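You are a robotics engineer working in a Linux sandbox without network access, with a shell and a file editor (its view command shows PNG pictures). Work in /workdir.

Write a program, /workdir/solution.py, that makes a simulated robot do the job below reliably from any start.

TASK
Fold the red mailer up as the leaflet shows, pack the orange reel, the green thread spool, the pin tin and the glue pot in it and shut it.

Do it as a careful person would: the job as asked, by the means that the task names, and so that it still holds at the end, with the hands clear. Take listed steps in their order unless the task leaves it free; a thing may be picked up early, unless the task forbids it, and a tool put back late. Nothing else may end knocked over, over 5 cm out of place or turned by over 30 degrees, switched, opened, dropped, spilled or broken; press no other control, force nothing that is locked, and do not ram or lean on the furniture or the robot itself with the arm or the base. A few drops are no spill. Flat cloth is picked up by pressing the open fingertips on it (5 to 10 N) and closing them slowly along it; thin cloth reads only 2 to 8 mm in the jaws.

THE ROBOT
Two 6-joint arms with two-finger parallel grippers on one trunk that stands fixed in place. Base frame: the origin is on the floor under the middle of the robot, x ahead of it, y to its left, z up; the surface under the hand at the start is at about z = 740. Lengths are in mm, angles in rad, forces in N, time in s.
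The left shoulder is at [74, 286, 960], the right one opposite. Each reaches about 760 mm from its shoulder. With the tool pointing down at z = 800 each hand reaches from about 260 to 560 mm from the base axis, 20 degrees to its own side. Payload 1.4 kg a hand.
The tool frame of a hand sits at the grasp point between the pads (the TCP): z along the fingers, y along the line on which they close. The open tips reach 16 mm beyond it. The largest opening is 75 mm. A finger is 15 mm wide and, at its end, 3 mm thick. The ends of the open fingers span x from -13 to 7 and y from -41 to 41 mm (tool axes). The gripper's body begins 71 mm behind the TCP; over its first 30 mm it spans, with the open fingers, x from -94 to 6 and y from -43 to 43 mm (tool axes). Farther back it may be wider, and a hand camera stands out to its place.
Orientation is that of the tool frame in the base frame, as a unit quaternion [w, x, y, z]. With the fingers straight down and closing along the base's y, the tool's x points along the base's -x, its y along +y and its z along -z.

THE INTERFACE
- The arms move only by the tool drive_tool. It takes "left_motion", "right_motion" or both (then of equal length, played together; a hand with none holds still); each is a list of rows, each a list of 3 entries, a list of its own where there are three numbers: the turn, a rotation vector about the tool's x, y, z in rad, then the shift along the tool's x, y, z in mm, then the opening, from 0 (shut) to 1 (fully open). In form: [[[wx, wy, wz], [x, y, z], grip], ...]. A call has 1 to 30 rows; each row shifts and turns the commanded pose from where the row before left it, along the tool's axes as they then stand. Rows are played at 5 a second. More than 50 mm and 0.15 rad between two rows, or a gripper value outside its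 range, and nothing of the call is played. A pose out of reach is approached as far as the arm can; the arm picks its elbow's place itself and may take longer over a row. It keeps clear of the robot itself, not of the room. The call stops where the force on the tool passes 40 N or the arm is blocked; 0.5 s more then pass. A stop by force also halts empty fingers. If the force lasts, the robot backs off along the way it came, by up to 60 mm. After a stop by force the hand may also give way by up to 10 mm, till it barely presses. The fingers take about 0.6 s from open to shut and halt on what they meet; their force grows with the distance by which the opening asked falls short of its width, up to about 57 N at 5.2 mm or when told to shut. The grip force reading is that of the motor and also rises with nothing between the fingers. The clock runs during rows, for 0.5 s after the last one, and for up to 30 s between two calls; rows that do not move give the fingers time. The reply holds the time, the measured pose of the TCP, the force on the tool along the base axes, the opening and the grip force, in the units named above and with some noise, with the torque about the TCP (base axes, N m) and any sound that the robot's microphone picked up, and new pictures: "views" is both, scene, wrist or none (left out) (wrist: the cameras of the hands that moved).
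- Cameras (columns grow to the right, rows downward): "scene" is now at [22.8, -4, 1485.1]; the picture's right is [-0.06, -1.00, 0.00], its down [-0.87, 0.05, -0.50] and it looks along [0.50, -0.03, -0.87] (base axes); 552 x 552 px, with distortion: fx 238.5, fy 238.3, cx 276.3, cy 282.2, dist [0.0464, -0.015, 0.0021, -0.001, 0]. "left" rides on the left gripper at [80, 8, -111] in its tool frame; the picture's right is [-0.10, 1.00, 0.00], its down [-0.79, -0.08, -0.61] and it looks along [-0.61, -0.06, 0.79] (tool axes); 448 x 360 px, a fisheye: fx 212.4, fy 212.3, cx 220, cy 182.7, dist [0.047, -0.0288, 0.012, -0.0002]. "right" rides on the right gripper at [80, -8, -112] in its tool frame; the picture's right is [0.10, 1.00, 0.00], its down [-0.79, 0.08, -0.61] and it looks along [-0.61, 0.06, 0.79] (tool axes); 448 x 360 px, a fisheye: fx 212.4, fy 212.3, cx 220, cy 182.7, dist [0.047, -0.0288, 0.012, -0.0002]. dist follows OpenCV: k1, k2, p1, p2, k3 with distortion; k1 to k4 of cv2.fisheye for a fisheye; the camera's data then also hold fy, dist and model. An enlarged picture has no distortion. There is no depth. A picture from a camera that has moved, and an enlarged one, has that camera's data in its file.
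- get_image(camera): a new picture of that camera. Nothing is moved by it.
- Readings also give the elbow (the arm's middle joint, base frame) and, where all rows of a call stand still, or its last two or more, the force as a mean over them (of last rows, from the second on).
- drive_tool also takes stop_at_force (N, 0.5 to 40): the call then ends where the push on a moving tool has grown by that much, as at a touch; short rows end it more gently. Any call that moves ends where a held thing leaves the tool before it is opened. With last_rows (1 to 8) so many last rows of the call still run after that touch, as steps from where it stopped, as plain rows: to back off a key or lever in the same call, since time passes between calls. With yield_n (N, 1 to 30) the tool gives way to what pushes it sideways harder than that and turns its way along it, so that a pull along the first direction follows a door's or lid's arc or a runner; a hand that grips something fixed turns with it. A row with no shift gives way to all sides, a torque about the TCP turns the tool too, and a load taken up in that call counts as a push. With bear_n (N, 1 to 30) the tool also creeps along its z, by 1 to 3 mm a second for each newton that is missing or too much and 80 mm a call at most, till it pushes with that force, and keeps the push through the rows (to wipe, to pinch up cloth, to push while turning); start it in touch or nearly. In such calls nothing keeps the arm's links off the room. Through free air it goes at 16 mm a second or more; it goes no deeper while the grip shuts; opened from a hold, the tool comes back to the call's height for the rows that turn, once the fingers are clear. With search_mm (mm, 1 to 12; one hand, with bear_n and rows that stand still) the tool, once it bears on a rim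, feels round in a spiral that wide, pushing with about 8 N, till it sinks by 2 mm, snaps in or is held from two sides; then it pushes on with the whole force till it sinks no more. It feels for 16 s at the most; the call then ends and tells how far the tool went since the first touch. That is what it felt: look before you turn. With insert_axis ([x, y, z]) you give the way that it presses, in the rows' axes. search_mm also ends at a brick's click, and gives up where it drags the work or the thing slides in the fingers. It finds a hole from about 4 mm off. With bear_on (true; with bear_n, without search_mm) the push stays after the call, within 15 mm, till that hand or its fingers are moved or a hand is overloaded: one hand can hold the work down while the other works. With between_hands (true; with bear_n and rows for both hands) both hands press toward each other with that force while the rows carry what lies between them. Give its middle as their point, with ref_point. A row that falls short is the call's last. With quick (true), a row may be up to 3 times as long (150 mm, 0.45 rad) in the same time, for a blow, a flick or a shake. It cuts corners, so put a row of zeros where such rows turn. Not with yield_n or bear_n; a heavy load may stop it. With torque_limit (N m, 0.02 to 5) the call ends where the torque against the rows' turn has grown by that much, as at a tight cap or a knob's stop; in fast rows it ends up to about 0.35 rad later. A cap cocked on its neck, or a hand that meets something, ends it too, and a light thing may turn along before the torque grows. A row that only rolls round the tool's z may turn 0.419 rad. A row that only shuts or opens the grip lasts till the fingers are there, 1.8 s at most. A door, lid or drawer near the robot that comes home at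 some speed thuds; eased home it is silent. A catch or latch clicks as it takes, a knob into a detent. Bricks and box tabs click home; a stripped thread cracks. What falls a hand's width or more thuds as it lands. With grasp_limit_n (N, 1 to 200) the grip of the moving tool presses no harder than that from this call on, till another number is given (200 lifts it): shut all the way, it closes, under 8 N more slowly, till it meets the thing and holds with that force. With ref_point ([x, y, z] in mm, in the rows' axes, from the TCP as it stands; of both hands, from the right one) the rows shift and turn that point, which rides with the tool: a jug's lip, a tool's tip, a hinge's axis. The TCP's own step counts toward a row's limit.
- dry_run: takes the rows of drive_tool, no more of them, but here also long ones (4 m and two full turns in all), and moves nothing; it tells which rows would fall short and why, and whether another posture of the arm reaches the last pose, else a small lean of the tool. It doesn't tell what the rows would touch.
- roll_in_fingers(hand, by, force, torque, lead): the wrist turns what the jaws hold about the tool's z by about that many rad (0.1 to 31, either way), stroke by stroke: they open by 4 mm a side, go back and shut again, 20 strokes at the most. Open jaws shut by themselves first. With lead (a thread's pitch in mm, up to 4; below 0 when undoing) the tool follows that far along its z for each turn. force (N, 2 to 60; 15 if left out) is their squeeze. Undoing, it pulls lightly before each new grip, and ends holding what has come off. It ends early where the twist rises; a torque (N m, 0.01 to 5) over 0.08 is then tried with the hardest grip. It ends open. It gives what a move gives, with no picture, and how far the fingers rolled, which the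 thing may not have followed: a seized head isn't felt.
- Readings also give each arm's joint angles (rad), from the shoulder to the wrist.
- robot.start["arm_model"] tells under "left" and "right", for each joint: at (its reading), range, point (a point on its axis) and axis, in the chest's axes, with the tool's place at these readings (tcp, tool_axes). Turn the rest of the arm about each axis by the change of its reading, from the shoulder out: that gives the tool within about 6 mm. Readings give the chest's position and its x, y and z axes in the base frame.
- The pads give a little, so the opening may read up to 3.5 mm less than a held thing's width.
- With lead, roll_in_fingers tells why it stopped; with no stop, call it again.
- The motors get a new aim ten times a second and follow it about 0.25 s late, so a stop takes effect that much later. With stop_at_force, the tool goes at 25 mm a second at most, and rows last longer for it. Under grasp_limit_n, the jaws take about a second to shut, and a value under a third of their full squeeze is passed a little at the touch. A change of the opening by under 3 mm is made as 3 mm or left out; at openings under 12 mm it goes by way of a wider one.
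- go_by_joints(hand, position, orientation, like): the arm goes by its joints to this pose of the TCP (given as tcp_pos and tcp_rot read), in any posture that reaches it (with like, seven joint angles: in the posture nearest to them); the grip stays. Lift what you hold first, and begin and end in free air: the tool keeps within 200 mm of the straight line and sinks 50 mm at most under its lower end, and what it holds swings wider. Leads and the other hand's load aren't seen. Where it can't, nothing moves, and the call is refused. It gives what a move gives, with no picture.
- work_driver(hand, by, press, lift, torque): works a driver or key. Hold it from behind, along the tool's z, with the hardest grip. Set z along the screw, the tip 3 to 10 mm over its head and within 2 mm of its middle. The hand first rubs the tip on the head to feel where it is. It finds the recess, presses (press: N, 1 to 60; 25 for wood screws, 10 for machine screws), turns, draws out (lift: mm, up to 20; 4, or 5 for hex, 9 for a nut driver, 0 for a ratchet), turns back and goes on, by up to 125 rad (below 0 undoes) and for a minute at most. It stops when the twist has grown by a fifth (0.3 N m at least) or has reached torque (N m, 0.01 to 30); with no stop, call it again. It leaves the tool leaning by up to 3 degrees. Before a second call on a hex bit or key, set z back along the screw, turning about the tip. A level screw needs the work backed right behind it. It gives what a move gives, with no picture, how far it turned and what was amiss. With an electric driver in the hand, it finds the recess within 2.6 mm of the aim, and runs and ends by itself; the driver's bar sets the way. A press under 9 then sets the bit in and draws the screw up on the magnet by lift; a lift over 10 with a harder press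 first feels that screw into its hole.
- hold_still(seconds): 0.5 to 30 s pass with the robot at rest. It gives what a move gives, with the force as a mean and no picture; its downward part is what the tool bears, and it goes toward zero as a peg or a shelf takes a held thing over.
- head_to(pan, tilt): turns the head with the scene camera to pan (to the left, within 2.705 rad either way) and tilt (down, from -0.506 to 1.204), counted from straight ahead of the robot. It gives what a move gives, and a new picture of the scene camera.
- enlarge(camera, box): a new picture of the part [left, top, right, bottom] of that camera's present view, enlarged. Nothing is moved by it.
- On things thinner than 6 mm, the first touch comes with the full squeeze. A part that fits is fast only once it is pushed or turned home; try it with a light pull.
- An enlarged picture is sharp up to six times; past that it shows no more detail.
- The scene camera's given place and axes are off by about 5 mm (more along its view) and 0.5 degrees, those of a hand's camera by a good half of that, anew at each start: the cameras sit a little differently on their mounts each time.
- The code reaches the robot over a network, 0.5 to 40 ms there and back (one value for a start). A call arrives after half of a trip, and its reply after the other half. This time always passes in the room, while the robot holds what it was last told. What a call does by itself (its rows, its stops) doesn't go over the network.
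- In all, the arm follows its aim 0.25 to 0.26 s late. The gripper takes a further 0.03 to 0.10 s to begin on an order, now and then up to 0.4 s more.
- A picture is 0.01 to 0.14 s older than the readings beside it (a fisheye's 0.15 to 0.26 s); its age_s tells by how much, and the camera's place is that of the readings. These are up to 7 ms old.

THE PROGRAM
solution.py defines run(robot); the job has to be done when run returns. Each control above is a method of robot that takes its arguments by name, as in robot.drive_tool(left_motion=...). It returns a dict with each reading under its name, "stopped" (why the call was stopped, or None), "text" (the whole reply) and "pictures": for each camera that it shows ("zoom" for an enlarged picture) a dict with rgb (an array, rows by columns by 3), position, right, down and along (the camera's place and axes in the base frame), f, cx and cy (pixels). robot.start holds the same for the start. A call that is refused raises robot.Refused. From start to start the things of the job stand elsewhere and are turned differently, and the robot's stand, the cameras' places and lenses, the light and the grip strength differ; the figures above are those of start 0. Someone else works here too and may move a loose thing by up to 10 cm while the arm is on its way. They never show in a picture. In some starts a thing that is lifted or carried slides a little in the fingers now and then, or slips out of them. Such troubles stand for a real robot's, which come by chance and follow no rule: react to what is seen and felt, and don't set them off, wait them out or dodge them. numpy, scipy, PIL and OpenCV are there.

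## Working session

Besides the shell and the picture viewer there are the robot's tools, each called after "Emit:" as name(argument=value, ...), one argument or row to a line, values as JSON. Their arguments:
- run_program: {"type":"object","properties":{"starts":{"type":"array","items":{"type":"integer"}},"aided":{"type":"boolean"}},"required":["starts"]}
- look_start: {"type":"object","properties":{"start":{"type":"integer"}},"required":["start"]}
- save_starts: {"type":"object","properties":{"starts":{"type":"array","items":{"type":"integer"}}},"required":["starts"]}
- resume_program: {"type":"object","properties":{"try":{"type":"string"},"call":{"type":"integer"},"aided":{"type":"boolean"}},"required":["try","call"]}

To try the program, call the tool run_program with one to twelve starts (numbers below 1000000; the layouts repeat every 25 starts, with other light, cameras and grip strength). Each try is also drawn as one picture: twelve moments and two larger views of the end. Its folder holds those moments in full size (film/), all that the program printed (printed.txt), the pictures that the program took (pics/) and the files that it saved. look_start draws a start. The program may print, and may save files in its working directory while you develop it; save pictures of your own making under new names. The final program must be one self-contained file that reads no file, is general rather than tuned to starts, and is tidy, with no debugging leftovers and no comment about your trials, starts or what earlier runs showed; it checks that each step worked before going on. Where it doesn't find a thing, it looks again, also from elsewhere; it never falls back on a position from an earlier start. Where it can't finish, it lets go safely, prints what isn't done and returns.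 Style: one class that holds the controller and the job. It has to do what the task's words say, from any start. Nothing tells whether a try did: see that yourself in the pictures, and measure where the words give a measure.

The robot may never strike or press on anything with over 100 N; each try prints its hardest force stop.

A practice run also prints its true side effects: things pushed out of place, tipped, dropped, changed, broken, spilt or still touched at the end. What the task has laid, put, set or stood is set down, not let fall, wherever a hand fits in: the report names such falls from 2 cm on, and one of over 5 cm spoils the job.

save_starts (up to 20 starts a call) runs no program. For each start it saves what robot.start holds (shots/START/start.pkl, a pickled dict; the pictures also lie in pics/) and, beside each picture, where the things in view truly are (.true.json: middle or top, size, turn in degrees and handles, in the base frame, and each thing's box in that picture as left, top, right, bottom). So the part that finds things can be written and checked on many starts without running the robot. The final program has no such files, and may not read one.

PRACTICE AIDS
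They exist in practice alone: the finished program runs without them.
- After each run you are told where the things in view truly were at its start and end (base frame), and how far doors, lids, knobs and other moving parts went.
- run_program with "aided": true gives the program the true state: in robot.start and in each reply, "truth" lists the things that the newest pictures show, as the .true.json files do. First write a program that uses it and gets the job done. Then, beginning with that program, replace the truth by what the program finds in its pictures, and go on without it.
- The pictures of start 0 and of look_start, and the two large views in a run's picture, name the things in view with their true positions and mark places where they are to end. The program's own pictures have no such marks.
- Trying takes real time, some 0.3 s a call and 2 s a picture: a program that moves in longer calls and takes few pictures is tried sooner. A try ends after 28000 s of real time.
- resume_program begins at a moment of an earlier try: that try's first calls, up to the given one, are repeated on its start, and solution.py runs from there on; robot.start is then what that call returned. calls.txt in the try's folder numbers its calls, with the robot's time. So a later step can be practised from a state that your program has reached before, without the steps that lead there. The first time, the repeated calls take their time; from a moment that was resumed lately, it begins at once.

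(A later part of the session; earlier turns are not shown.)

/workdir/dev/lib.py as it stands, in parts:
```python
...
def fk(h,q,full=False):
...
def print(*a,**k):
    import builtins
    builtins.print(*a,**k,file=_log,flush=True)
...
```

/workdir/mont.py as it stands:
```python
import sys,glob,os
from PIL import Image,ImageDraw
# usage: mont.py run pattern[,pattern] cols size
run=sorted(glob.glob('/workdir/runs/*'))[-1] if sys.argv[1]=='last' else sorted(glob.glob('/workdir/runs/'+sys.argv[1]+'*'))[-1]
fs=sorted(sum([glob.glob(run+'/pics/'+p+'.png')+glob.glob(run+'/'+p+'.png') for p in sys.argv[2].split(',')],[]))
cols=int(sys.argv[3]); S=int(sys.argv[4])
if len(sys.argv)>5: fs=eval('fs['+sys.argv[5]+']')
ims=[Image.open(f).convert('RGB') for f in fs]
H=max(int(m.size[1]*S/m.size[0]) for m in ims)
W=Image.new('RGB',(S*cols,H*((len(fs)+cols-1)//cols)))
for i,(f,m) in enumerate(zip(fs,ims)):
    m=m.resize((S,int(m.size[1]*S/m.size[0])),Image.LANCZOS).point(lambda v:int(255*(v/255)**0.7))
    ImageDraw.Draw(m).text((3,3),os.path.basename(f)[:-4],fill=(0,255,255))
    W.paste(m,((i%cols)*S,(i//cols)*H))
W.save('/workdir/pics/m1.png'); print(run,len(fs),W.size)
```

View /workdir/start0/pics/000_scene.png

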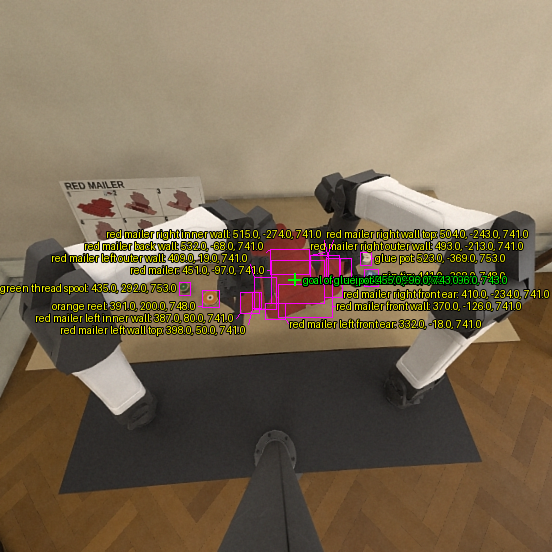

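```bash
cd /workdir; ls pics | head -50; ls runs/003_start24 runs/003_start24/pics | head -60; cat shots/0/pics/*scene.true.json | head -c 3500
```

```text
m1.png
runs/003_start24:
calls.txt
film
film.png
pics
printed.txt
solution.py

runs/003_start24/pics:
000_left.json
000_left.png
000_right.json
000_right.png
000_scene.json
000_scene.png
001_scene.json
001_scene.png
002_zoom.json
002_zoom.png
003_zoom.json
003_zoom.png
004_zoom.json
004_zoom.png
005_zoom.json
005_zoom.png
006_zoom.json
006_zoom.png
007_scene.json
007_scene.png
008_zoom.json
008_zoom.png
{"time_s": 0.0, "things": [{"name": "red mailer", "centre": [451.0, -97.0, 741.0], "size": [186.0, 113.0, 3.0], "yaw": -70.0, "tilt": 0, "foot_top_z": [740.0, 743.0], "box": [271, 260, 324, 303]}, {"name": "orange reel", "centre": [391.0, 200.0, 748.0], "size": [54.0, 54.0, 16.0], "yaw": 45.0, "tilt": 0, "foot_top_z": [740.0, 756.0], "box": [202, 290, 219, 307]}, {"name": "red mailer inside", "top": [455.0, -96.0, 743.0], "size": [142.0, 86.0], "yaw": -70.0}, {"name": "green thread spool", "centre": [435.0, 292.0, 753.0], "size": [34.0, 34.0, 26.0], "yaw": -106.0, "tilt": 0, "foot_top_z": [740.0, 766.0], "box": [179, 282, 190, 295]}, {"name": "pin tin", "centre": [441.0, -368.0, 748.0], "size": [56.0, 38.0, 17.0], "yaw": -40.0, "tilt": 0, "foot_top_z": [740.0, 757.0], "box": [364, 269, 378, 286]}, {"name": "glue pot", "centre": [523.0, -369.0, 753.0], "size": [44.0, 44.0, 26.0], "yaw": 74.0, "tilt": 0, "foot_top_z": [740.0, 766.0], "box": [360, 252, 371, 265]}, {"name": "red mailer front wall", "centre": [370.0, -126.0, 741.0], "moves": "turns", "axis": [-0.34, 0.94, 0.0], "pivot": [398.0, -116.0, 741.0], "now": 0.0, "shut_open": [90.0, 0.0], "box": [278, 284, 332, 317]}, {"name": "red mailer right front ear", "centre":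 [410.0, -234.0, 741.0], "handles": [[421.0, -251.0, 741.0]], "moves": "turns", "axis": [-0.94, -0.34, 0.0], "pivot": [400.0, -211.0, 741.0], "now": -0.0, "shut_open": [90.0, 0.0], "box": [324, 281, 342, 297]}, {"name": "red mailer left front ear", "centre": [332.0, -18.0, 741.0], "handles": [[329.0, 2.0, 741.0]], "moves": "turns", "axis": [0.94, 0.34, 0.0], "pivot": [339.0, -42.0, 741.0], "now": -0.0, "shut_open": [90.0, 0.0], "box": [265, 303, 285, 319]}, {"name": "red mailer left inner wall", "centre": [387.0, 80.0, 741.0], "handles": [[380.0, 100.0, 741.0]], "moves": "turns", "axis": [0.94, 0.34, 0.0], "pivot": [397.0, 53.0, 741.0], "now": 0.0, "shut_open": [90.0, 0.0], "box": [240, 292, 259, 313]}, {"name": "red mailer left wall top", "centre": [398.0, 50.0, 741.0], "moves": "turns", "axis": [0.94, 0.34, 0.0], "pivot": [399.0, 46.0, 741.0], "now": 0.0, "shut_open": [90.0, 0.0], "box": [252, 292, 261, 308]}, {"name": "red mailer right outer wall", "centre": [493.0, -213.0, 741.0], "moves": "turns", "axis": [-0.94, -0.34, 0.0], "pivot": [483.0, -185.0, 741.0], "now": -0.0, "shut_open": [90.0, 0.0], "box": [310, 255, 339, 284]}, {"name": "red mailer left outer wall", "centre": [409.0, 19.0, 741.0], "moves": "turns", "axis": [0.94, 0.34, 0.0], "pivot": [419.0, -9.0, 741.0], "now": -0.0, "shut_open": [90.0, 0.0], "box": [254, 277, 276, 309]}, {"name": "red mailer right wall top", "centre": [504.0, -243.0, 741.0], "moves": "turns", "axis": [-0.94, -0.34, 0.0], "pivot": [503.0, -240.0, 741.0], "now": 0.0, "shut_open": [90.0, 0.0], "box": [326, 258, 340, 277]}, {"name": "red mailer right inner wall", "centre": [515.0, -274.0, 741.0], "handles": [[522.0, -294.0, 741.0]], "moves": "turns", "axis": [-0.94, -0.34, 0.0], "pivot": [505.0, -247.0, 741.0], "now": 0.0, "shut_open":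 [90.0, 0.0], "box": [328, 258, 351, 277]}, {"name": "red mailer back wall", "centre": [532.0, -68.0, 741.0], "moves": "turns", "axis": [0.34, -0.94, 0.0], "pivot": [504.0, -78.0, 741.0], "now": -0.0, "shut_open": [90.0, 0.0], "box": [270, 249, 309, 274]}]}
```

```bash
cd /workdir; python3 - <<'E'
import json,glob
for s in range(25):
    T={}
    for f in glob.glob(f'shots/{s}/pics/*.true.json'):
        d=json.load(open(f))
        d=d if isinstance(d,list) else d.get('things',d)
        for t in d: T[t['name']]=t
    g=lambda n: (tuple(round(v) for v in T[n]['centre'][:2])+((round(T[n].get('yaw',0)),) if n in('red mailer','pin tin') else ())) if n in T else None
    print(s,*[g(n) for n in ('red mailer','orange reel','green thread spool','pin tin','glue pot')],[ (n,T[n]['centre'][:2]) for n in T if not n.startswith(('red mailer','goal','orange','green','pin','glue'))])
E
```

```text
0 (451, -97, -70) (391, 200) (435, 292) (441, -368, -40) (523, -369) []
1 (479, -229, -32) (315, -1) (376, 106) (357, -501, 108) (519, -448) []
2 (475, -39, 80) (267, 203) (379, 257) (363, -286, 83) (577, -236) []
3 (475, -125, 100) (268, 217) (360, 155) (254, -371, -78) (365, -428) []
4 (422, -47, -74) (388, 238) (548, 208) (320, -359, 100) (427, -370) []
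5 (426, 31, -86) (574, 230) (436, 372) (379, -299, 17) (532, -209) []
6 (417, 49, -95) (315, 293) (551, 243) (341, -292, 142) (575, -150) []
7 (485, -96, -94) (454, 232) (350, 134) (527, -379, 38) (637, -408) []
8 (436, 107, -90) (599, 316) (366, 457) (590, -193, 52) (357, -196) []
9 (422, 54, -94) (495, 340) (360, 349) (463, -319, 98) (240, -205) []
10 (476, 43, 158) (419, 251) (546, 239) (764, -145, -47) (511, -327) []
11 (396, -145, -81) (459, 253) (539, 73) (489, -415, 164) (708, -226) []
12 (373, -74, 115) (407, 182) (369, 300) (464, -344, -51) (314, -416) []
13 (337, -34, -105) (446, 334) (328, 351) (312, -332, 51) (457, -304) []
14 (386, -66, -84) (506, 219) (349, 288) (556, -287, -102) (337, -383) []
15 (435, 49, -92) (306, 387) (444, 341) (585, -143, -105) (262, -189) []
16 (407, 78, -111) (296, 398) (435, 336) (534, -257, -82) (448, -187) []
17 (452, -166, -95) (600, 36) (654, 167) (576, -361, -97) (476, -450) []
18 (498, -161, 66) (488, 201) (523, 111) (413, -429, 74) (701, -281) []
19 (475, -85, 148) (380, 207) (501, 142) (408, -482, 101) (608, -337) []
20 (521, 46, 146) (313, 358) (298, 229) (404, -301, -32) (549, -244) []
21 (395, 3, -121) (348, 242) (626, 182) (640, -233, -152) (577, -407) []
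22 (473, -121, -131) (453, 323) (383, 176) (345, -474, 64) (466, -423) []
23 (438, -148, -71) (340, 304) (448, 196) (453, -434, -78) (672, -258) []
24 (441, -41, -75) (335, 239) (521, 208) (342, -353, -68) (505, -315) [('leaflet', [750.0, 379.0])]
```

```bash
cd /workdir; python3 mont.py 003 '*zoom' 3 520
```

```text
/workdir/runs/003_start24 6 (1560, 1040)
```

View /workdir/pics/m1.png

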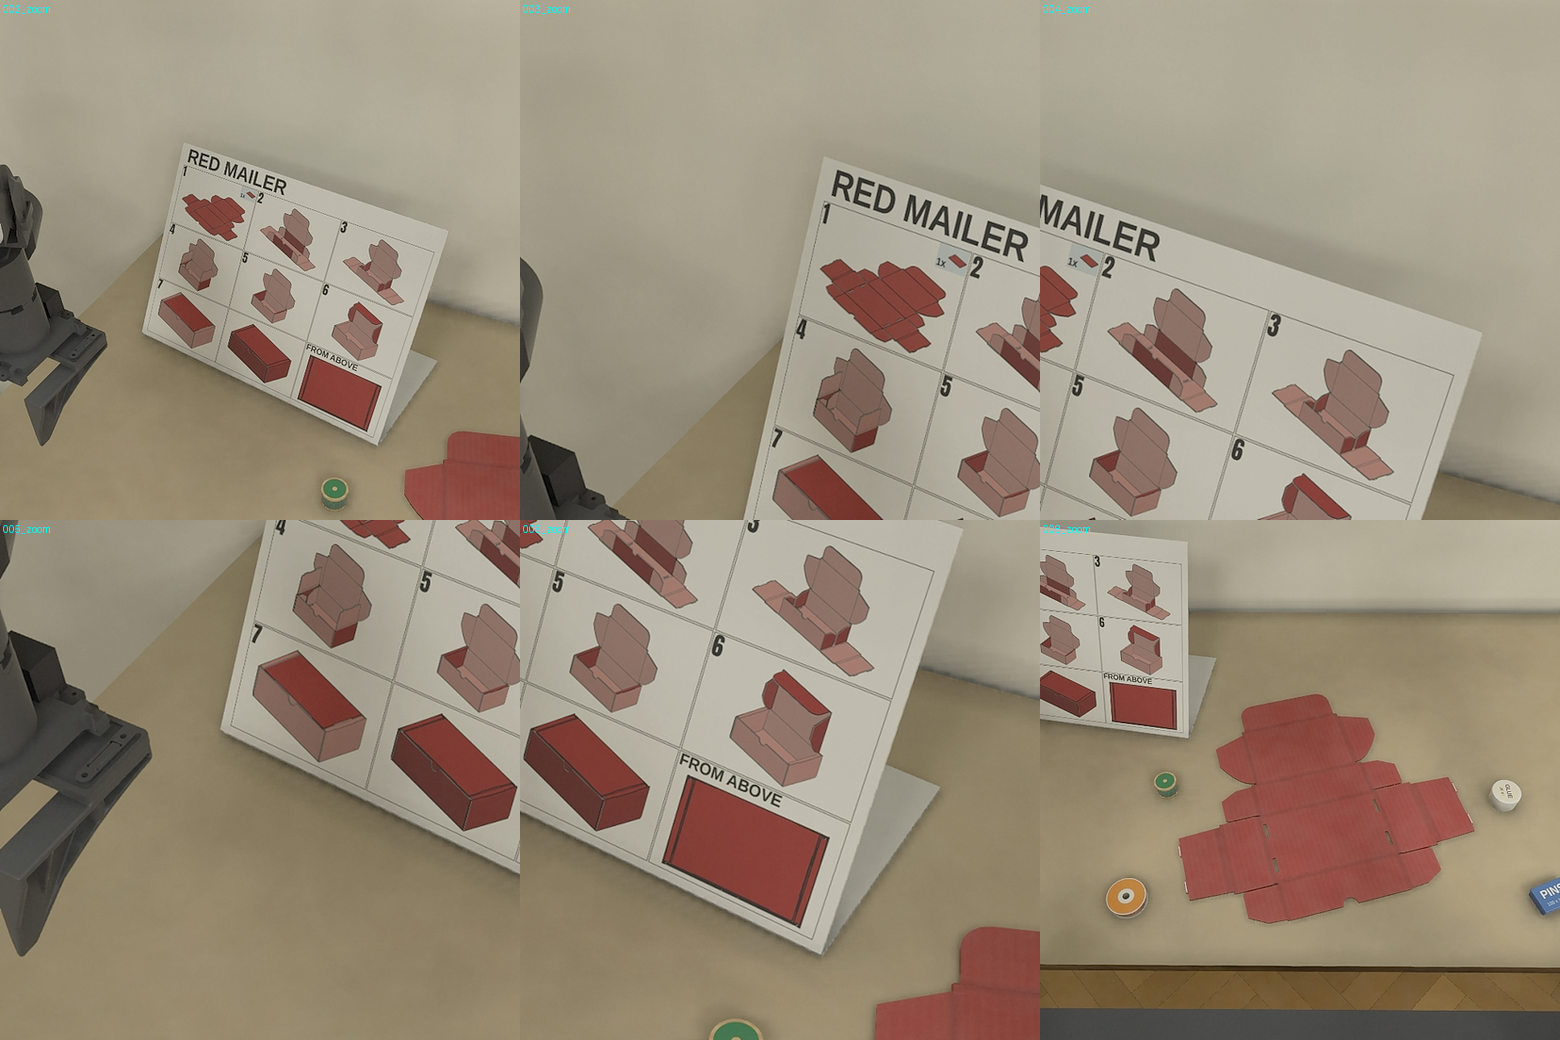

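```bash
cd /workdir; cat dev/a4.py; cat dev/e3.py | head -40; cat runs/006_start24/calls.txt | head -8 | cut -c1-200; ls runs/006_start24/pics | head -70 | tr '\n' ' '; cat runs/006_start24/pics/000_left.json
```

```text
NOLOG=1
exec(open('dev/lib.py').read())
from scipy.optimize import least_squares
np.set_printoptions(precision=2)
D=pickle.load(open('dev/cal.pkl','rb'))
def grav(h,q):
    p,R,J,ps=fk(h,q,True); ax=J[3:].T
    pts=[((ps[1]+ps[2])/2,1.4,2),((ps[2]+ps[3])/2,1.0,3),(ps[4],0.45,4),(ps[5],0.4,5),(p+R@[-44,0,-90],0.7,6)]
    return np.array([sum(ax[j]@np.cross(c-ps[j],[0,0,-9.81*m])/1000 for c,m,k in pts if k>j) for j in range(6)])
for run in sorted({x['run'] for x in D}):
  for h in HANDS:
    L=[x for x in D if x['run']==run and x['h']==h]
    G=[grav(h,x['q']) for x in L]
    def fun(v):
        r=[]
        for x,g in zip(L,G):
            p,R=fk(h,x['q']+v[:6]+v[6:12]*np.sign(x['off'])+v[18:24]*g); p0,R0=fk(h,x['q'])
            r+=list(p+R@v[12:15]-p0-x['tip'])+list(200*Rot.from_matrix(R@rv(v[15:18])@R0.T@rv(x['rot']).T).as_rotvec())
        return np.r_[r,v[:6]/0.05,v[6:12]/0.02,v[12:15]/3,v[15:18]/0.005,v[18:24]/0.01]
    s=least_squares(fun,np.zeros(24));v=s.x;r=s.fun[:-24].reshape(-1,6)
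    print(run,h,'off',np.degrees(v[:6]),'bl',np.degrees(v[6:12]),'\n    cam',v[12:15],np.degrees(v[15:18]),'sag',np.degrees(v[18:24]),'res',r.std(0))
print(np.array(G).round(2).T)
def run(robot):
    d=Dev(robot); log=[]; rng=np.random.default_rng(0)
    c,B=d.box()
    d.call('head_to',pan=0,tilt=1.0)
    for h,sg in (('left',1),('right',-1)):
        for (x,y,z,hd,ti,ro) in [(420,60,900,0,0,0),(420,60,840,-30,0,0),(380,0,850,-40,20,0),(480,60,850,-30,30,0),(420,60,860,-90,30,0),(420,80,860,-90,10,0),(420,80,860,40,0,0),(400,40,860,-40,40,0),(400,40,860,-40,30,60),(400,40,860,-40,30,-60),(420,60,900,0,0,0)]:
            r=d.mv(**{h:([x,c[1]*0.6+y*sg,z],tool(hd*sg,ti,ro*sg),0)},views='wrist'); d.st(h)
            z=d.zoom(d.p[h],30)
            log.append(dict(h=h,pic=r['pictures'][h],zoom=z,p=d.p[h],R=d.R[h],q=d.q[h],off=d.off[h]))
        d.mv(**{h:([330,sg*420,950],tool(0,0),0)})
    z=d.zoom(c,80)
    pickle.dump((log,d.T,z),open('log.pkl','wb'))
1 1.2 s head_to
2 6.7 s drive_tool
3 6.8 s get_image
4 6.8 s enlarge
5 8.7 s drive_tool
6 8.7 s enlarge
7 10.3 s drive_tool
8 10.3 s enlarge
000_left.json 000_left.png 000_right.json 000_right.png 000_scene.json 000_scene.png 001_scene.json 001_scene.png 002_left.json 002_left.png 004_scene.json 004_scene.png 005_zoom.json 005_zoom.png 006_left.json 006_left.png 007_zoom.json 007_zoom.png 008_left.json 008_left.png 009_zoom.json 009_zoom.png 010_left.json 010_left.png 012_zoom.json 012_zoom.png 013_left.json 013_left.png 014_zoom.json 014_zoom.png 015_left.json 015_left.png 016_zoom.json 016_zoom.png 017_left.json 017_left.png 019_zoom.json 019_zoom.png 020_left.json 020_left.png 021_zoom.json 021_zoom.png 022_left.json 022_left.png 024_zoom.json 024_zoom.png 025_left.json 025_left.png 026_zoom.json 026_zoom.png 027_left.json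 027_left.png 029_zoom.json 029_zoom.png 031_right.json 031_right.png 033_zoom.json 033_zoom.png 034_right.json 034_right.png 035_zoom.json 035_zoom.png 036_right.json 036_right.png 037_zoom.json 037_zoom.png 038_right.json 038_right.png 040_zoom.json 040_zoom.png {"position": [268.6, 497.3, 1062.5], "right": [0.0786, 0.9966, 0.0229], "down": [0.7828, -0.0759, 0.6177], "along": [0.6173, -0.0307, -0.7861], "f": 212.4, "cx": 220.0, "cy": 182.7, "fy": 212.3, "dist": [0.047, -0.0288, 0.012, -0.0002], "model": "fisheye", "age_s": 0.215}
```

```bash
cd /workdir; python3 mont.py 006_start24 '*left,*right' 4 400 0:8
```

```text
/workdir/runs/006_start24 8 (1600, 642)
```

View /workdir/pics/m1.png

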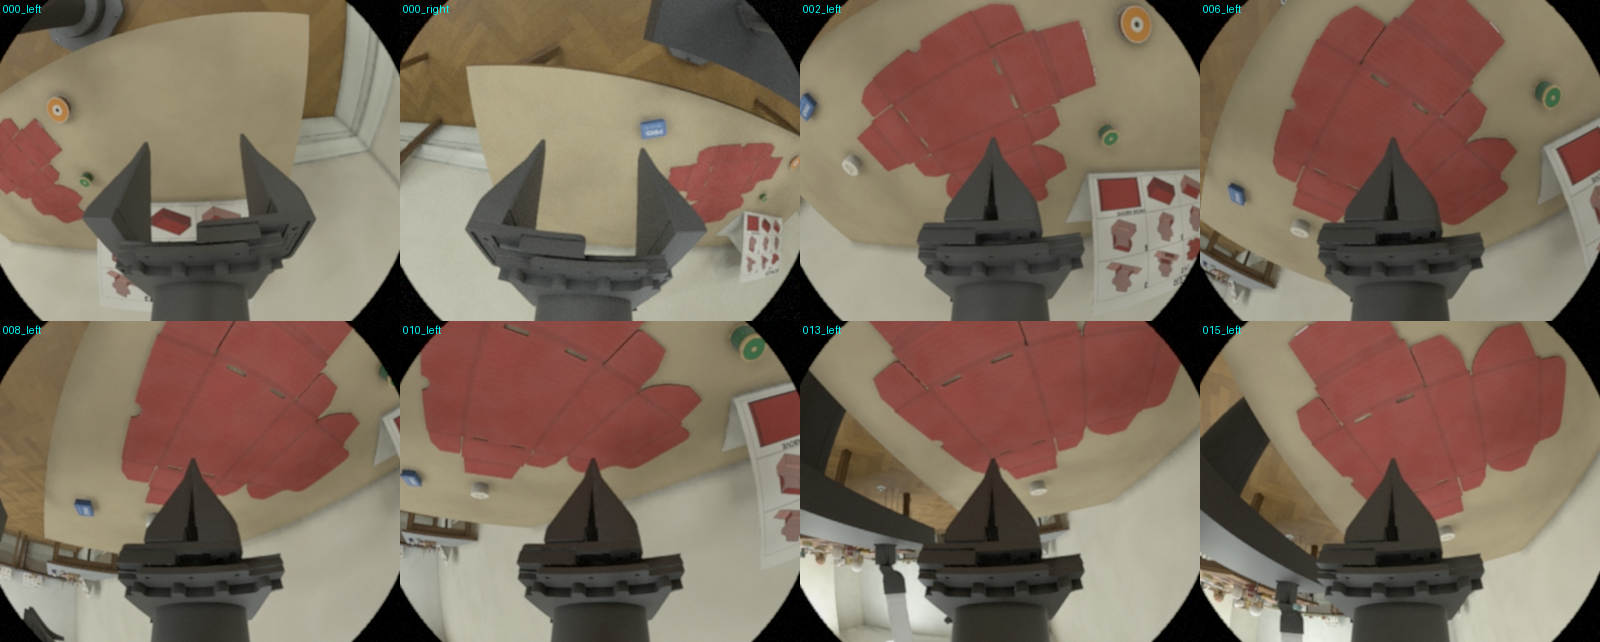

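```bash
cd /workdir; python3 dev/a4.py | head -12; cat dev/a3.py; python3 - <<'E'
import json,glob,pickle
import numpy as np
for s in range(25):
    d=json.load(open(f'shots/{s}/pics/000_scene.true.json'))['things']
    st=pickle.load(open(f'shots/{s}/start.pkl','rb'))
    print(s,[t['foot_top_z'][0] for t in d if 'foot_top_z' in t][:1],np.round(st['left_tcp_pos']),np.round(st['right_tcp_pos']),st['left_joint angles'][6],st['right_joint angles'][6],end=' | ' if s%2==0 else '\n')
print(st.keys())
E
```

```text
006_start24 left off [ 0.98 -2.97  0.59 -2.8   1.81 -3.94] bl [-0.14  0.04  0.27 -0.44 -0.37 -0.59] 
    cam [ 0.39 -0.11  0.5 ] [ 0.12 -0.09  0.04] sag [-0.    0.07  0.36  0.45  0.12  0.  ] res [1.55 1.23 1.11 1.66 1.55 1.82]
006_start24 right off [ 0.82 -2.5   1.5  -2.07  0.42 -2.55] bl [-0.25 -0.01  0.18 -0.61 -0.7  -0.73] 
    cam [1.13 3.89 4.92] [-0.02 -0.16 -0.05] sag [-0.    0.09  0.02  0.52 -0.28  0.  ] res [1.64 1.56 0.93 2.12 1.63 1.78]
006_start49 left off [ 1.12 -2.18  0.14 -2.79  1.91 -3.99] bl [-0.18 -0.02  0.14 -0.43 -0.39 -0.55] 
    cam [-4.26 -0.58  8.85] [-0.04 -0.39  0.04] sag [-0.    0.06  0.37  0.18 -0.31  0.  ] res [1.19 1.32 1.   1.54 1.34 1.41]
006_start49 right off [ 0.75 -2.49 -0.42 -1.9   0.46 -2.39] bl [-0.23 -0.09  0.15 -0.64 -0.63 -0.6 ] 
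    cam [-3.87 -2.52  6.83] [-0.01 -0.17 -0.01] sag [ 0.    0.13  0.32  0.38 -0.37  0.  ] res [1.62 1.41 0.86 1.61 1.56 1.39]
[[ 0.    0.    0.    0.    0.    0.    0.    0.    0.    0.    0.  ]
 [11.16 11.37  9.58 10.12  9.36  9.92 10.36  7.57  7.79  8.08 11.1 ]
 [ 5.26  5.14  5.41  5.7   5.29  5.21  5.03  5.43  5.36  5.35  5.27]
 [ 0.18  0.19  0.76  1.06  0.59  0.35  0.15  1.27  1.05  1.02  0.2 ]
NOLOG=1
import sys; sys.path.insert(0,'dev')
exec(open('dev/lib.py').read());exec(open('dev/vis.py').read())
P2,N2,I=samples(OUT); allr=[];out=[];ims=[]
for run in ('006_start24','006_start49'):
    L,T,z=pickle.load(open(f'runs/{run}/log.pkl','rb'))
    m=T['red mailer'];B=Rz(m['yaw']);c=np.array(m['centre']);c[2]=743
    P=np.c_[P2,0*I]@B.T+c;N=np.c_[N2,0*I]@B.T
    dp,res,good,obs=fitcam(z,P,N,sig=(5,5,5,.01,.01,.01)); print('scene',dp[:3],np.degrees(dp[3:]),res.std())
    for x in L:
        cam=x['pic'];dp,res,good,obs=fitcam(cam,P,N)
        dR=rv(dp[3:]); tip=cam['position']+dp[:3]+dR@(x['p']-cam['position'])-x['p']
        print(x['h'][0],np.round(x['q'],2).tolist(),np.sign(x['off']).astype(int),'tip',tip,'rot',np.degrees(dp[3:]),'tool',np.degrees(x['R'].T@dp[3:]),good.sum(),'%.2f'%np.median(abs(res)))
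        out.append(dict(run=run,h=x['h'],q=x['q'],off=x['off'],tip=tip,rot=dp[3:],R=x['R'],p=x['p']))
        im=cam['rgb'].copy()
        for u in proj(cam,P,dp): cv2.circle(im,(int(round(u[0])),int(round(u[1]))),0,(0,255,255))
        ims.append(im)
pickle.dump(out,open('dev/cal.pkl','wb'))
Image.fromarray(np.vstack([np.hstack(ims[0:3]),np.hstack(ims[25:28])])).save('pics/m1.png')
0 [740.0] [266.  47. 954.] [ 351. -180.  951.] 0.764 0.328 | 1 [740.0] [270. -19. 953.] [ 296. -321.  951.] 0.871 -0.103
2 [740.0] [318. 103. 952.] [ 309. -125.  979.] 0.562 0.52 | 3 [740.0] [275.  12. 953.] [ 289. -272.  990.] 0.827 0.093
4 [740.0] [313. 114. 951.] [ 335. -209.  949.] 0.541 0.264 | 5 [740.0] [293. 170. 984.] [ 307. -127. 1001.] 0.443 0.511
6 [740.0] [307. 129. 974.] [ 308. -125.  951.] 0.515 0.518 | 7 [740.0] [268.  35. 952.] [ 276. -573.  952.] 0.789 -0.794
8 [740.0] [382. 235. 949.] [265. -49. 951.] 0.166 0.763 | 9 [740.0] [345. 191. 950.] [ 318. -102.  951.] 0.304 0.562
10 [740.0] [351. 190. 952.] [ 358. -166.  952.] 0.318 0.356 | 11 [740.0] [320.  89. 952.] [ 333. -213.  950.] 0.581 0.251
12 [740.0] [266.  49. 954.] [ 324. -229. 1007.] 0.761 0.22 | 13 [740.0] [263.  77. 995.] [ 249. -101. 1012.] 0.724 0.679
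14 [740.0] [262.  84. 997.] [ 288. -168. 1005.] 0.714 0.431 | 15 [740.0] [ 326.  224. 1002.] [268. -57. 950.] 0.232 0.757
16 [740.0] [320. 237. 975.] [326. -89. 950.] 0.204 0.595 | 17 [740.0] [298. 398. 947.] [ 210. -516.  990.] -0.316 -0.829
18 [740.0] [292. 408. 990.] [ 301. -260.  993.] -0.361 0.138 | 19 [740.0] [ 294.  415. 1012.] [ 222. -501.  970.] -0.38 -0.759
20 [740.0] [312. 119. 951.] [256. -84. 997.] 0.538 0.707 | 21 [740.0] [361. 166. 951.] [ 359. -164.  950.] 0.363 0.358
22 [740.0] [275.  20. 954.] [ 334. -213.  950.] 0.813 0.258 | 23 [740.0] [274.  35. 952.] [ 350. -289.  979.] 0.796 0.019
24 [740.0] [350. 494. 951.] [ 246. -485. 1004.] -0.506 -0.665 | dict_keys(['stopped', 'text', 'clock', 'left_tcp_pos', 'left_tcp_rot', 'left_contact_force', 'left_moment', 'left_opening', 'left_gripper_force', 'left_joint angles', 'left_elbow', 'right_tcp_pos', 'right_tcp_rot', 'right_contact_force', 'right_moment', 'right_opening', 'right_gripper_force', 'right_joint angles', 'right_elbow', 'chest position', 'chest axes', 'head pan, tilt', 'pictures', 'arm_model'])
```

```bash
mkdir -p /workdir/src /workdir/ex; cd /workdir; cat > src/00_head.py <<'E'
"""Fold the red mailer, pack the four things in it and shut it.

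Lengths are in mm, forces in N and angles in degrees, but for joint angles (rad).
The box frame lies on the table under the middle of the mailer's floor: y points to the lid, z up.
"""
from types import SimpleNamespace

import cv2
import numpy as np
from scipy.optimize import least_squares
from scipy.spatial.transform import Rotation
import pickle, json  #DBG
np.set_printoptions(precision=1, suppress=True, linewidth=200)  #DBG

TABLE = 740.0
HANDS = ('left', 'right')
SIDE = {'left': 1, 'right': -1}
OTHER = {'left': 'right', 'right': 'left'}
TIP = 16.0
OPEN = 75.0

# The arm: joint ranges, and how its soft joints differ from their commands and their readings.
JOINT_MIN = np.array([-2.583, -1.536, 0.035, -1.536, 0.035, -2.059])
JOINT_MAX = np.array([3.019, 2.059, 3.054, 1.536, 3.107, 2.059])
STIFFNESS = np.array([80.0, 80.0, 80.0, 10.0, 10.0, 10.0])
FRICTION = np.array([6.5, 23.5, 17.5, 23.0, 21.5, 15.0]) / 1000
DROOP = np.array([0.0, 4.5, 5.5, -2.0, 0.5, 0.0]) / 1000
BACKLASH = np.radians([0.2, 0.0, 0.0, 0.5, 0.5, 0.6])
FLEX = np.radians([0.0, 0.09, 0.3, 0.4, 0.0, 0.0])
ZERO = {'left': np.radians([1.0, -2.8, 0.6, -2.8, 1.85, -3.95]),
        'right': np.radians([0.8, -2.5, 0.0, -2.0, 0.4, -2.45])}

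E
cat > src/10_geom.py <<'E'

def turn(vector):
    """Rotation matrix of a rotation vector (rad)."""
    return cv2.Rodrigues(np.asarray(vector, float))[0]


def spin(degrees):
    return turn([0, 0, np.radians(degrees)])


def between(first, second):
    """Rotation vector that takes one frame to another, in the first one's axes."""
    return Rotation.from_matrix(first.T @ second).as_rotvec()


def wrap(degrees):
    return (degrees + 180) % 360 - 180


def pointing(heading, tilt, roll=0.0):
    """Tool frame whose fingers point down, lean by tilt toward heading and are rolled about themselves."""
    return spin(heading) @ turn([0, -np.radians(tilt), 0]) @ np.diag([-1.0, 1.0, -1.0]) @ spin(roll)


def chain(hand, q):
    """TCP, tool frame, and a point and the axis of each joint."""
    side = SIDE[hand]
    frame = turn([0, 0, -side * q[0]])
    across = frame[:, 1]
    points = [np.array([60.0, 300.0 * side, 960.0])]
    points.append(points[0] + 20 * frame[:, 0])
    for pitch, link in ((q[1], [0, 0, 264]), (q[2] - np.pi / 2, [245, 0, 60]), (q[3], [74, 0, 0])):
        frame = frame @ turn([0, pitch, 0])
        points.append(points[-1] + frame @ link)
    points.append(points[-1])
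    swing = side * frame[:, 2]
    frame = frame @ turn([0, 0, side * (q[4] - np.pi / 2)]) @ turn([-side * q[5], 0, 0])
    tool = np.column_stack([-frame[:, 2], frame[:, 1], frame[:, 0]])
    axes = np.array([[0, 0, -side], across, across, across, swing, -side * tool[:, 2]])
    return points[-1] + tool @ [44, 0, 166.3], tool, np.array(points), axes


def joints_for(hand, tcp, tool):
    """Joint angles for a tool pose, and by how much (rad) they keep within their ranges."""
    side = SIDE[hand]
    wrist = tcp - tool @ [44, 0, 166.3] - [60, 300 * side, 960]
    azimuth = np.arctan2(wrist[1], wrist[0])
    local = turn([0, 0, -azimuth]) @ tool
    pitch = np.arctan2(-local[2, 2], local[0, 2])
    swing = np.arcsin(np.clip(local[1, 2], -1, 1))
    across = (turn([0, pitch, 0]) @ turn([0, 0, swing])).T @ local[:, 1]
    out = np.hypot(wrist[0], wrist[1]) - 20 - 74 * np.cos(pitch)
    up = wrist[2] + 74 * np.sin(pitch)
    upper, fore, span = 264.0, np.hypot(245, 60), np.hypot(out, up)
    cosine = (span ** 2 - upper ** 2 - fore ** 2) / (2 * upper * fore)
    bend = np.arccos(np.clip(cosine, -1, 1))
    shoulder = np.arctan2(out, up) - np.arctan2(fore * np.sin(bend), upper + fore * np.cos(bend))
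    elbow = bend + np.arctan2(60, 245)
    q = np.array([-side * azimuth, shoulder, elbow, pitch - shoulder - elbow + np.pi / 2,
                  np.pi / 2 + side * swing, -side * np.arctan2(across[2], across[1])])
    margin = min((q - JOINT_MIN).min(), (JOINT_MAX - q).min(), 2 * (0.95 - cosine))
    return np.clip(q, JOINT_MIN + 0.01, JOINT_MAX - 0.01), margin


def torques(hand, q, push=np.zeros(3)):
    """Joint torques (N m) of the arm's own weight, and of a push of the fingertips."""
    tcp, tool, points, axes = chain(hand, q)
    masses = (((points[1] + points[2]) / 2, 1.4, 2), ((points[2] + points[3]) / 2, 1.0, 3),
              (points[4], 0.85, 4), (tcp + tool @ [-44, 0, -90], 0.7, 6))
    weight = np.zeros(6)
    for centre, mass, carriers in masses:
        weight[:carriers] += (np.cross(centre - points, [0, 0, -9.81 * mass]) * axes).sum(1)[:carriers]
    return weight / 1000, (np.cross(tcp + TIP * tool[:, 2] - points, push) * axes).sum(1) / 1000


def joint_error(hand, q, way, zero):
    """True joint angles less the read ones, after the joints last moved the given way."""
    return zero + FLEX * torques(hand, q)[0] - BACKLASH * way


def stop(point, tool, opening=OPEN, push=(0, 0, 0), finger=0):
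    """A waypoint: the place of the tips' middle (finger 0) or of the inner edge of one tip (+1, -1)."""
    return SimpleNamespace(point=np.asarray(point, float), tool=tool, opening=float(opening),
                           push=np.asarray(push, float), finger=finger)


def tcp_of(goal):
    return goal.point - goal.tool @ [0, goal.finger * goal.opening / 2, TIP]


def blend(first, second, share):
    start = tcp_of(first) + first.tool @ [0, second.finger * first.opening / 2, TIP]
    return stop(start + share * (second.point - start), first.tool @ turn(share * between(first.tool, second.tool)),
                first.opening + share * (second.opening - first.opening),
                first.push + share * (second.push - first.push), second.finger)

E
cat > src/30_ctrl.py <<'E'

class MailerPacker:
    """Controller for the two soft arms, and the job itself."""

    def __init__(self, robot):
        self.robot = robot
        self.calls = 0  #DBG
        self.truth = {}  #DBG
        self.logfile = open('log.txt', 'w')  #DBG
        self.trace = []  #DBG
        self.arms = {hand: SimpleNamespace(zero=ZERO[hand].copy(), mount=np.zeros(6), way=np.zeros(6))
                     for hand in HANDS}
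        self.heard = ''
        self.read(robot.start)
        for hand in HANDS:
            self.take_over(hand)
#INIT

    # ---------------------------------------------------------------- talking to the robot

    def log(self, *words):  #DBG
        print(f'#{self.calls}', *words, file=self.logfile, flush=True)  #DBG

    def read(self, reply):
        self.reply = reply
        for hand, arm in self.arms.items():
            if hand + '_tcp_pos' in reply:
                w, x, y, z = reply[hand + '_tcp_rot']
                arm.read = np.array(reply[hand + '_tcp_pos']), Rotation.from_quat([x, y, z, w]).as_matrix()
                arm.q = np.delete(reply[hand + '_joint angles'], 2)
                arm.force = np.array(reply[hand + '_contact_force'])
                arm.width = reply[hand + '_opening']
        for t in reply.get('truth') or []: self.truth[t['name']] = t  #DBG
        extra = [l for l in reply['text'].split('\n') if l.strip() and not l.startswith(('left_', 'right_', 'chest', 'head pan', 'clock', 'left joints allow', 'right joints allow', 'stops so far'))]  #DBG
        if self.calls and (extra or reply.get('stopped')) and 'left_tcp_pos' in reply: self.log('!!', reply.get('stopped'), ' | '.join(extra)[:300])  #DBG
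        return reply

    def call(self, name, **arguments):
        self.calls += 1  #DBG
        return self.read(getattr(self.robot, name)(**arguments))

    def true_pose(self, hand):
        arm = self.arms[hand]
        return chain(hand, arm.q + joint_error(hand, arm.q, arm.way, arm.zero))[:2]

    def fingertip(self, hand, finger=0):
        tcp, tool = self.true_pose(hand)
        return tcp + tool @ [0, finger * self.arms[hand].width / 2, TIP]

    def take_over(self, hand):
        """Plan on from where the arm is read to be."""
        arm = self.arms[hand]
        arm.command = arm.read
        arm.goal = stop(self.fingertip(hand), self.true_pose(hand)[1], arm.width if arm.width > 3 else 0)
        arm.turning_point = joints_for(hand, *self.true_pose(hand))[0]

    # ---------------------------------------------------------------- moving

    def command_for(self, hand, goal):
        """The pose to command so that the tool truly gets to the goal and pushes as the goal asks."""
        arm = self.arms[hand]
        q, margin = joints_for(hand, tcp_of(goal), goal.tool)
        self.worst = min(getattr(self, 'worst', 1), margin)  #DBG
        moved = np.abs(q - arm.turning_point) > 0.002
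        arm.way = np.where(moved, np.sign(q - arm.turning_point), arm.way)
        arm.turning_point = np.where(moved, q, arm.turning_point)
        load = torques(hand, q, goal.push)[1]
        q = q - joint_error(hand, q, arm.way, arm.zero) + FRICTION * arm.way - DROOP + load * (1 / STIFFNESS + FLEX)
        arm.asked = np.clip(q, JOINT_MIN + 0.01, JOINT_MAX - 0.01)
        return chain(hand, arm.asked)[:2]

    def play(self, paths, rest=1, **options):
        """Send each hand through its goals, one row a goal. Tells whether every row was played."""
        self.worst = 1  #DBG
        rows = {hand: [] for hand in paths}
        for goals in zip(*paths.values()):
            aims = {hand: self.command_for(hand, goal) for hand, goal in zip(paths, goals)}
            parts = 1 + int(max(max(np.linalg.norm(aim[0] - self.arms[hand].command[0]) / 49,
                                    np.linalg.norm(between(self.arms[hand].command[1], aim[1])) / 0.148)
                                for hand, aim in aims.items()))
            for hand, goal in zip(paths, goals):
                arm = self.arms[hand]
                (place, tool), aim = arm.command, aims[hand]
                twist, shift = between(tool, aim[1]) / parts, (aim[0] - place) / parts
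                for _ in range(parts):
                    rows[hand].append([twist.tolist(), (tool.T @ shift).tolist(), goal.opening / OPEN])
                    tool = tool @ turn(twist)
                arm.command, arm.goal = aim, goal
        if self.worst < 0: self.log('!! margin', list(paths), round(self.worst, 2))  #DBG
        for hand_rows in rows.values():
            hand_rows += [[[0.0] * 3, [0.0] * 3, hand_rows[-1][2]]] * rest
        for first in range(0, len(hand_rows), 30):
            reply = self.call('drive_tool', **{hand + '_motion': rows[hand][first:first + 30] for hand in rows},
                              **options)
            self.heard += reply['text']
            if reply['stopped']:
                for hand in paths:
                    self.take_over(hand)
                return False
        for hand in paths: a = self.arms[hand]; self.trace.append((self.calls, hand, a.asked, a.q, a.way, a.goal.push, a.force))  #DBG
        return True

    def move(self, step=20.0, rest=1, **ways):
        """Move hands in straight lines through waypoints, in step with each other; step is in mm a row."""
        ways = {hand: [self.arms[hand].goal] + (way if isinstance(way, list) else [way])
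                for hand, way in ways.items()}
        paths = {hand: [] for hand in ways}
        for index in range(1, max(map(len, ways.values()))):
            legs = {hand: (way[min(index - 1, len(way) - 1)], way[min(index, len(way) - 1)])
                    for hand, way in ways.items()}
            length = max(max(np.linalg.norm(blend(first, second, 0).point - second.point),
                             120 * np.linalg.norm(between(first.tool, second.tool)),
                             2.5 * np.linalg.norm(second.push - first.push),
                             0.5 * abs(second.opening - first.opening)) for first, second in legs.values())
            count = max(1, int(np.ceil(length / step)))
            for hand, leg in legs.items():
                paths[hand] += [blend(*leg, (row + 1) / count) for row in range(count)]
        return self.play(paths, rest)

    def swing(self, rest=1, **goals):
        """Move hands to goals along straight lines in joint space; for free air."""
        ends = {hand: [joints_for(hand, tcp_of(goal), goal.tool)[0] for goal in (self.arms[hand].goal, goals[hand])]
                for hand in goals}
        count = 1 + int(max(np.abs((last - first) * [13, 13, 13, 9, 9, 8]).max() for first, last in ends.values()))
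        paths = {hand: [] for hand in goals}
        for hand, (first, last) in ends.items():
            for row in range(1, count):
                tcp, tool = chain(hand, first + (last - first) * row / count)[:2]
                paths[hand].append(stop(tcp + TIP * tool[:, 2], tool, goals[hand].opening))
            paths[hand].append(goals[hand])
        return self.play(paths, rest)

    def anchor(self, hand):
        """Tie the reckoned command to the robot's own again; for free air."""
        arm = self.arms[hand]
        arm.command = self.command_for(hand, arm.goal)
        x, y, z, w = Rotation.from_matrix(arm.command[1]).as_quat().tolist()
        self.call('go_by_joints', hand=hand, position=arm.command[0].tolist(), orientation=[w, x, y, z])

    def parked(self, hand):
        return stop([290, 520 * SIDE[hand], TABLE + 210], pointing(45 * SIDE[hand], 0))
E
cat > mk.sh <<'E'
#!/bin/bash
# ./mk.sh [experiment.py]: builds solution.py from src/
cd /workdir
if [ -n "$1" ]; then cat $(ls src/*.py | grep -v 99_) "$@" > solution.py; else cat src/*.py > solution.py; fi
python3 -c "import ast;ast.parse(open('/workdir/solution.py').read())"
E
cat > off.py <<'E'
import glob
exec(''.join(open(f).read() for f in sorted(glob.glob('/workdir/src/*.py')) if '99_' not in f))
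E
cat > /tmp/t.py <<'E'
NOLOG=1
exec(open('dev/lib.py').read())
exec(open('off.py').read())
rng=np.random.default_rng(0)
for h in HANDS:
    for i in range(4):
        q=np.array([.3,.6,1.5,.5,1.5,0])+rng.uniform(-.6,.6,6)
        p,R=fk(h,q); p2,R2,_,_=chain(h,q); q2,m=joints_for(h,p,R)
        print(abs(p-p2).max()<1e-6,abs(R-R2).max()<1e-6,abs(q-q2).max()<1e-6,round(m,2), np.abs(torques(h,q,np.array([1,2,3.]))[1]-fk(h,q,True)[2][:3].T@[1,2,3]/1000).max().round(3))
import time;t=time.time()
for i in range(1000): torques(h,q);joints_for(h,p,R)
print(time.time()-t)
E
python3 /tmp/t.py
```

```text
True True True 0.38 0.043
True True True 0.51 0.048
True True True 1.17 0.041
True True True 0.36 0.046
True True True 0.46 0.014
True True True 0.54 0.056
True True True 0.99 0.025
True True True 0.57 0.041
0.39040541648864746
```

```bash
cd /workdir; cat > ex/c1.py <<'E'

def run(robot):
    j=MailerPacker(robot); log=[]; rng=np.random.default_rng(int(abs(robot.start['left_tcp_pos'][1])*10))
    m=j.truth['red mailer']; c=np.array(m['centre'])+spin(m['yaw'])@[0,40,0]
    j.call('head_to',pan=0,tilt=1.0)
    j.swing(**{h:j.parked(h) for h in HANDS})
    j.swing(**{h:stop([300,480*SIDE[h],940],pointing(35*SIDE[h],0)) for h in HANDS})
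    for h in HANDS: j.anchor(h)
    j.swing(**{h:j.parked(h) for h in HANDS})
    sc=j.call('get_image',camera='scene')['pictures']['scene']
    z=j.call('enlarge',camera='scene',box=[150,150,400,400])['pictures']['zoom']
    tips={}
    for h in HANDS:
        s=SIDE[h]; n=0
        tips[h]=(j.call('enlarge',camera=h,box=[140,110,300,240])['pictures']['zoom'],j.arms[h].read,j.arms[h].width)
        while n<12:
            hd=rng.uniform(-180,180); ti=rng.uniform(0,40); ro=rng.uniform(-180,180); R=pointing(hd,ti,ro)
            p=np.array([rng.uniform(260,520),c[1]*.6+rng.uniform(-200,200),TABLE+rng.uniform(70,130)])
            g=stop(p,R); q,mar=joints_for(h,tcp_of(g),R)
            cam=tcp_of(g)+R@[80,0,-111]; al=R@[-.45,0,.89]; d=c-cam
            if mar<0.1 or al@d/np.linalg.norm(d)<0.9 or p[1]*s<-120 or cam[2]<TABLE+90: continue
            if n==0: j.swing(**{h:stop([*p[:2],TABLE+200],pointing(-30*s,10))})
            j.swing(rest=2,**{h:g}); n+=1; a=j.arms[h]
            log.append(dict(h=h,pic=j.call('get_image',camera=h)['pictures'][h],q=a.q,way=a.way,read=a.read,push=np.zeros(3)))
        for (x,y,hd,ti,ro) in [(370,c[1]*.7+60*s,-70*s,30,0),(400,c[1]*.7+120*s,-90*s,15,-90*s)]:
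            R=pointing(hd,ti,ro)
            j.swing(**{h:stop([x,y,TABLE+80],R,0)}); j.move(**{h:stop([x,y,TABLE+20],R,0)},step=12); out=[]
            bp=spin(m['yaw']).T@([x,y,0]-np.array(m['centre']))
            for F in (2,5,10,15,0):
                j.move(**{h:stop([x,y,TABLE+3],R,0,(0,0,-F))},step=4,rest=2); a=j.arms[h]
                out.append((F,round(float(j.fingertip(h)[2]-TABLE),1),round(float(a.force[2]),1)))
                log.append(dict(h=h,pic=j.call('get_image',camera=h)['pictures'][h] if F in (2,15) else None,q=a.q,way=a.way,read=a.read,push=np.array([0,0,-F]),bp=bp))
            j.log(h,bp[:2],out)
            j.move(**{h:stop([x,y,TABLE+100],R,0)})
        j.swing(**{h:stop([x,y,TABLE+200],R)})
        j.swing(**{h:j.parked(h)})
    pickle.dump(dict(log=log,T=j.truth,sc=sc,z=z,tips=tips,trace=j.trace),open('log.pkl','wb'))
E
./mk.sh ex/c1.py; cat > L.sh <<'E'
#!/bin/bash
# ./L.sh [run prefix] [width]: log of the last (or the given) runs
p=${1:-$(ls /workdir/runs | sort | tail -1 | cut -c1-3)}
for r in /workdir/runs/$p*; do echo "== $(basename $r)"; cat $r/log.txt | sed 's/  */ /g; s/\[ /[/g; s/\.0\([],}) ]\)/\1/g; s/np.float64//g' | cut -c1-${2:-260}; cat $r/printed.txt | tail -12; done
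E
```

```text
(no output)
```

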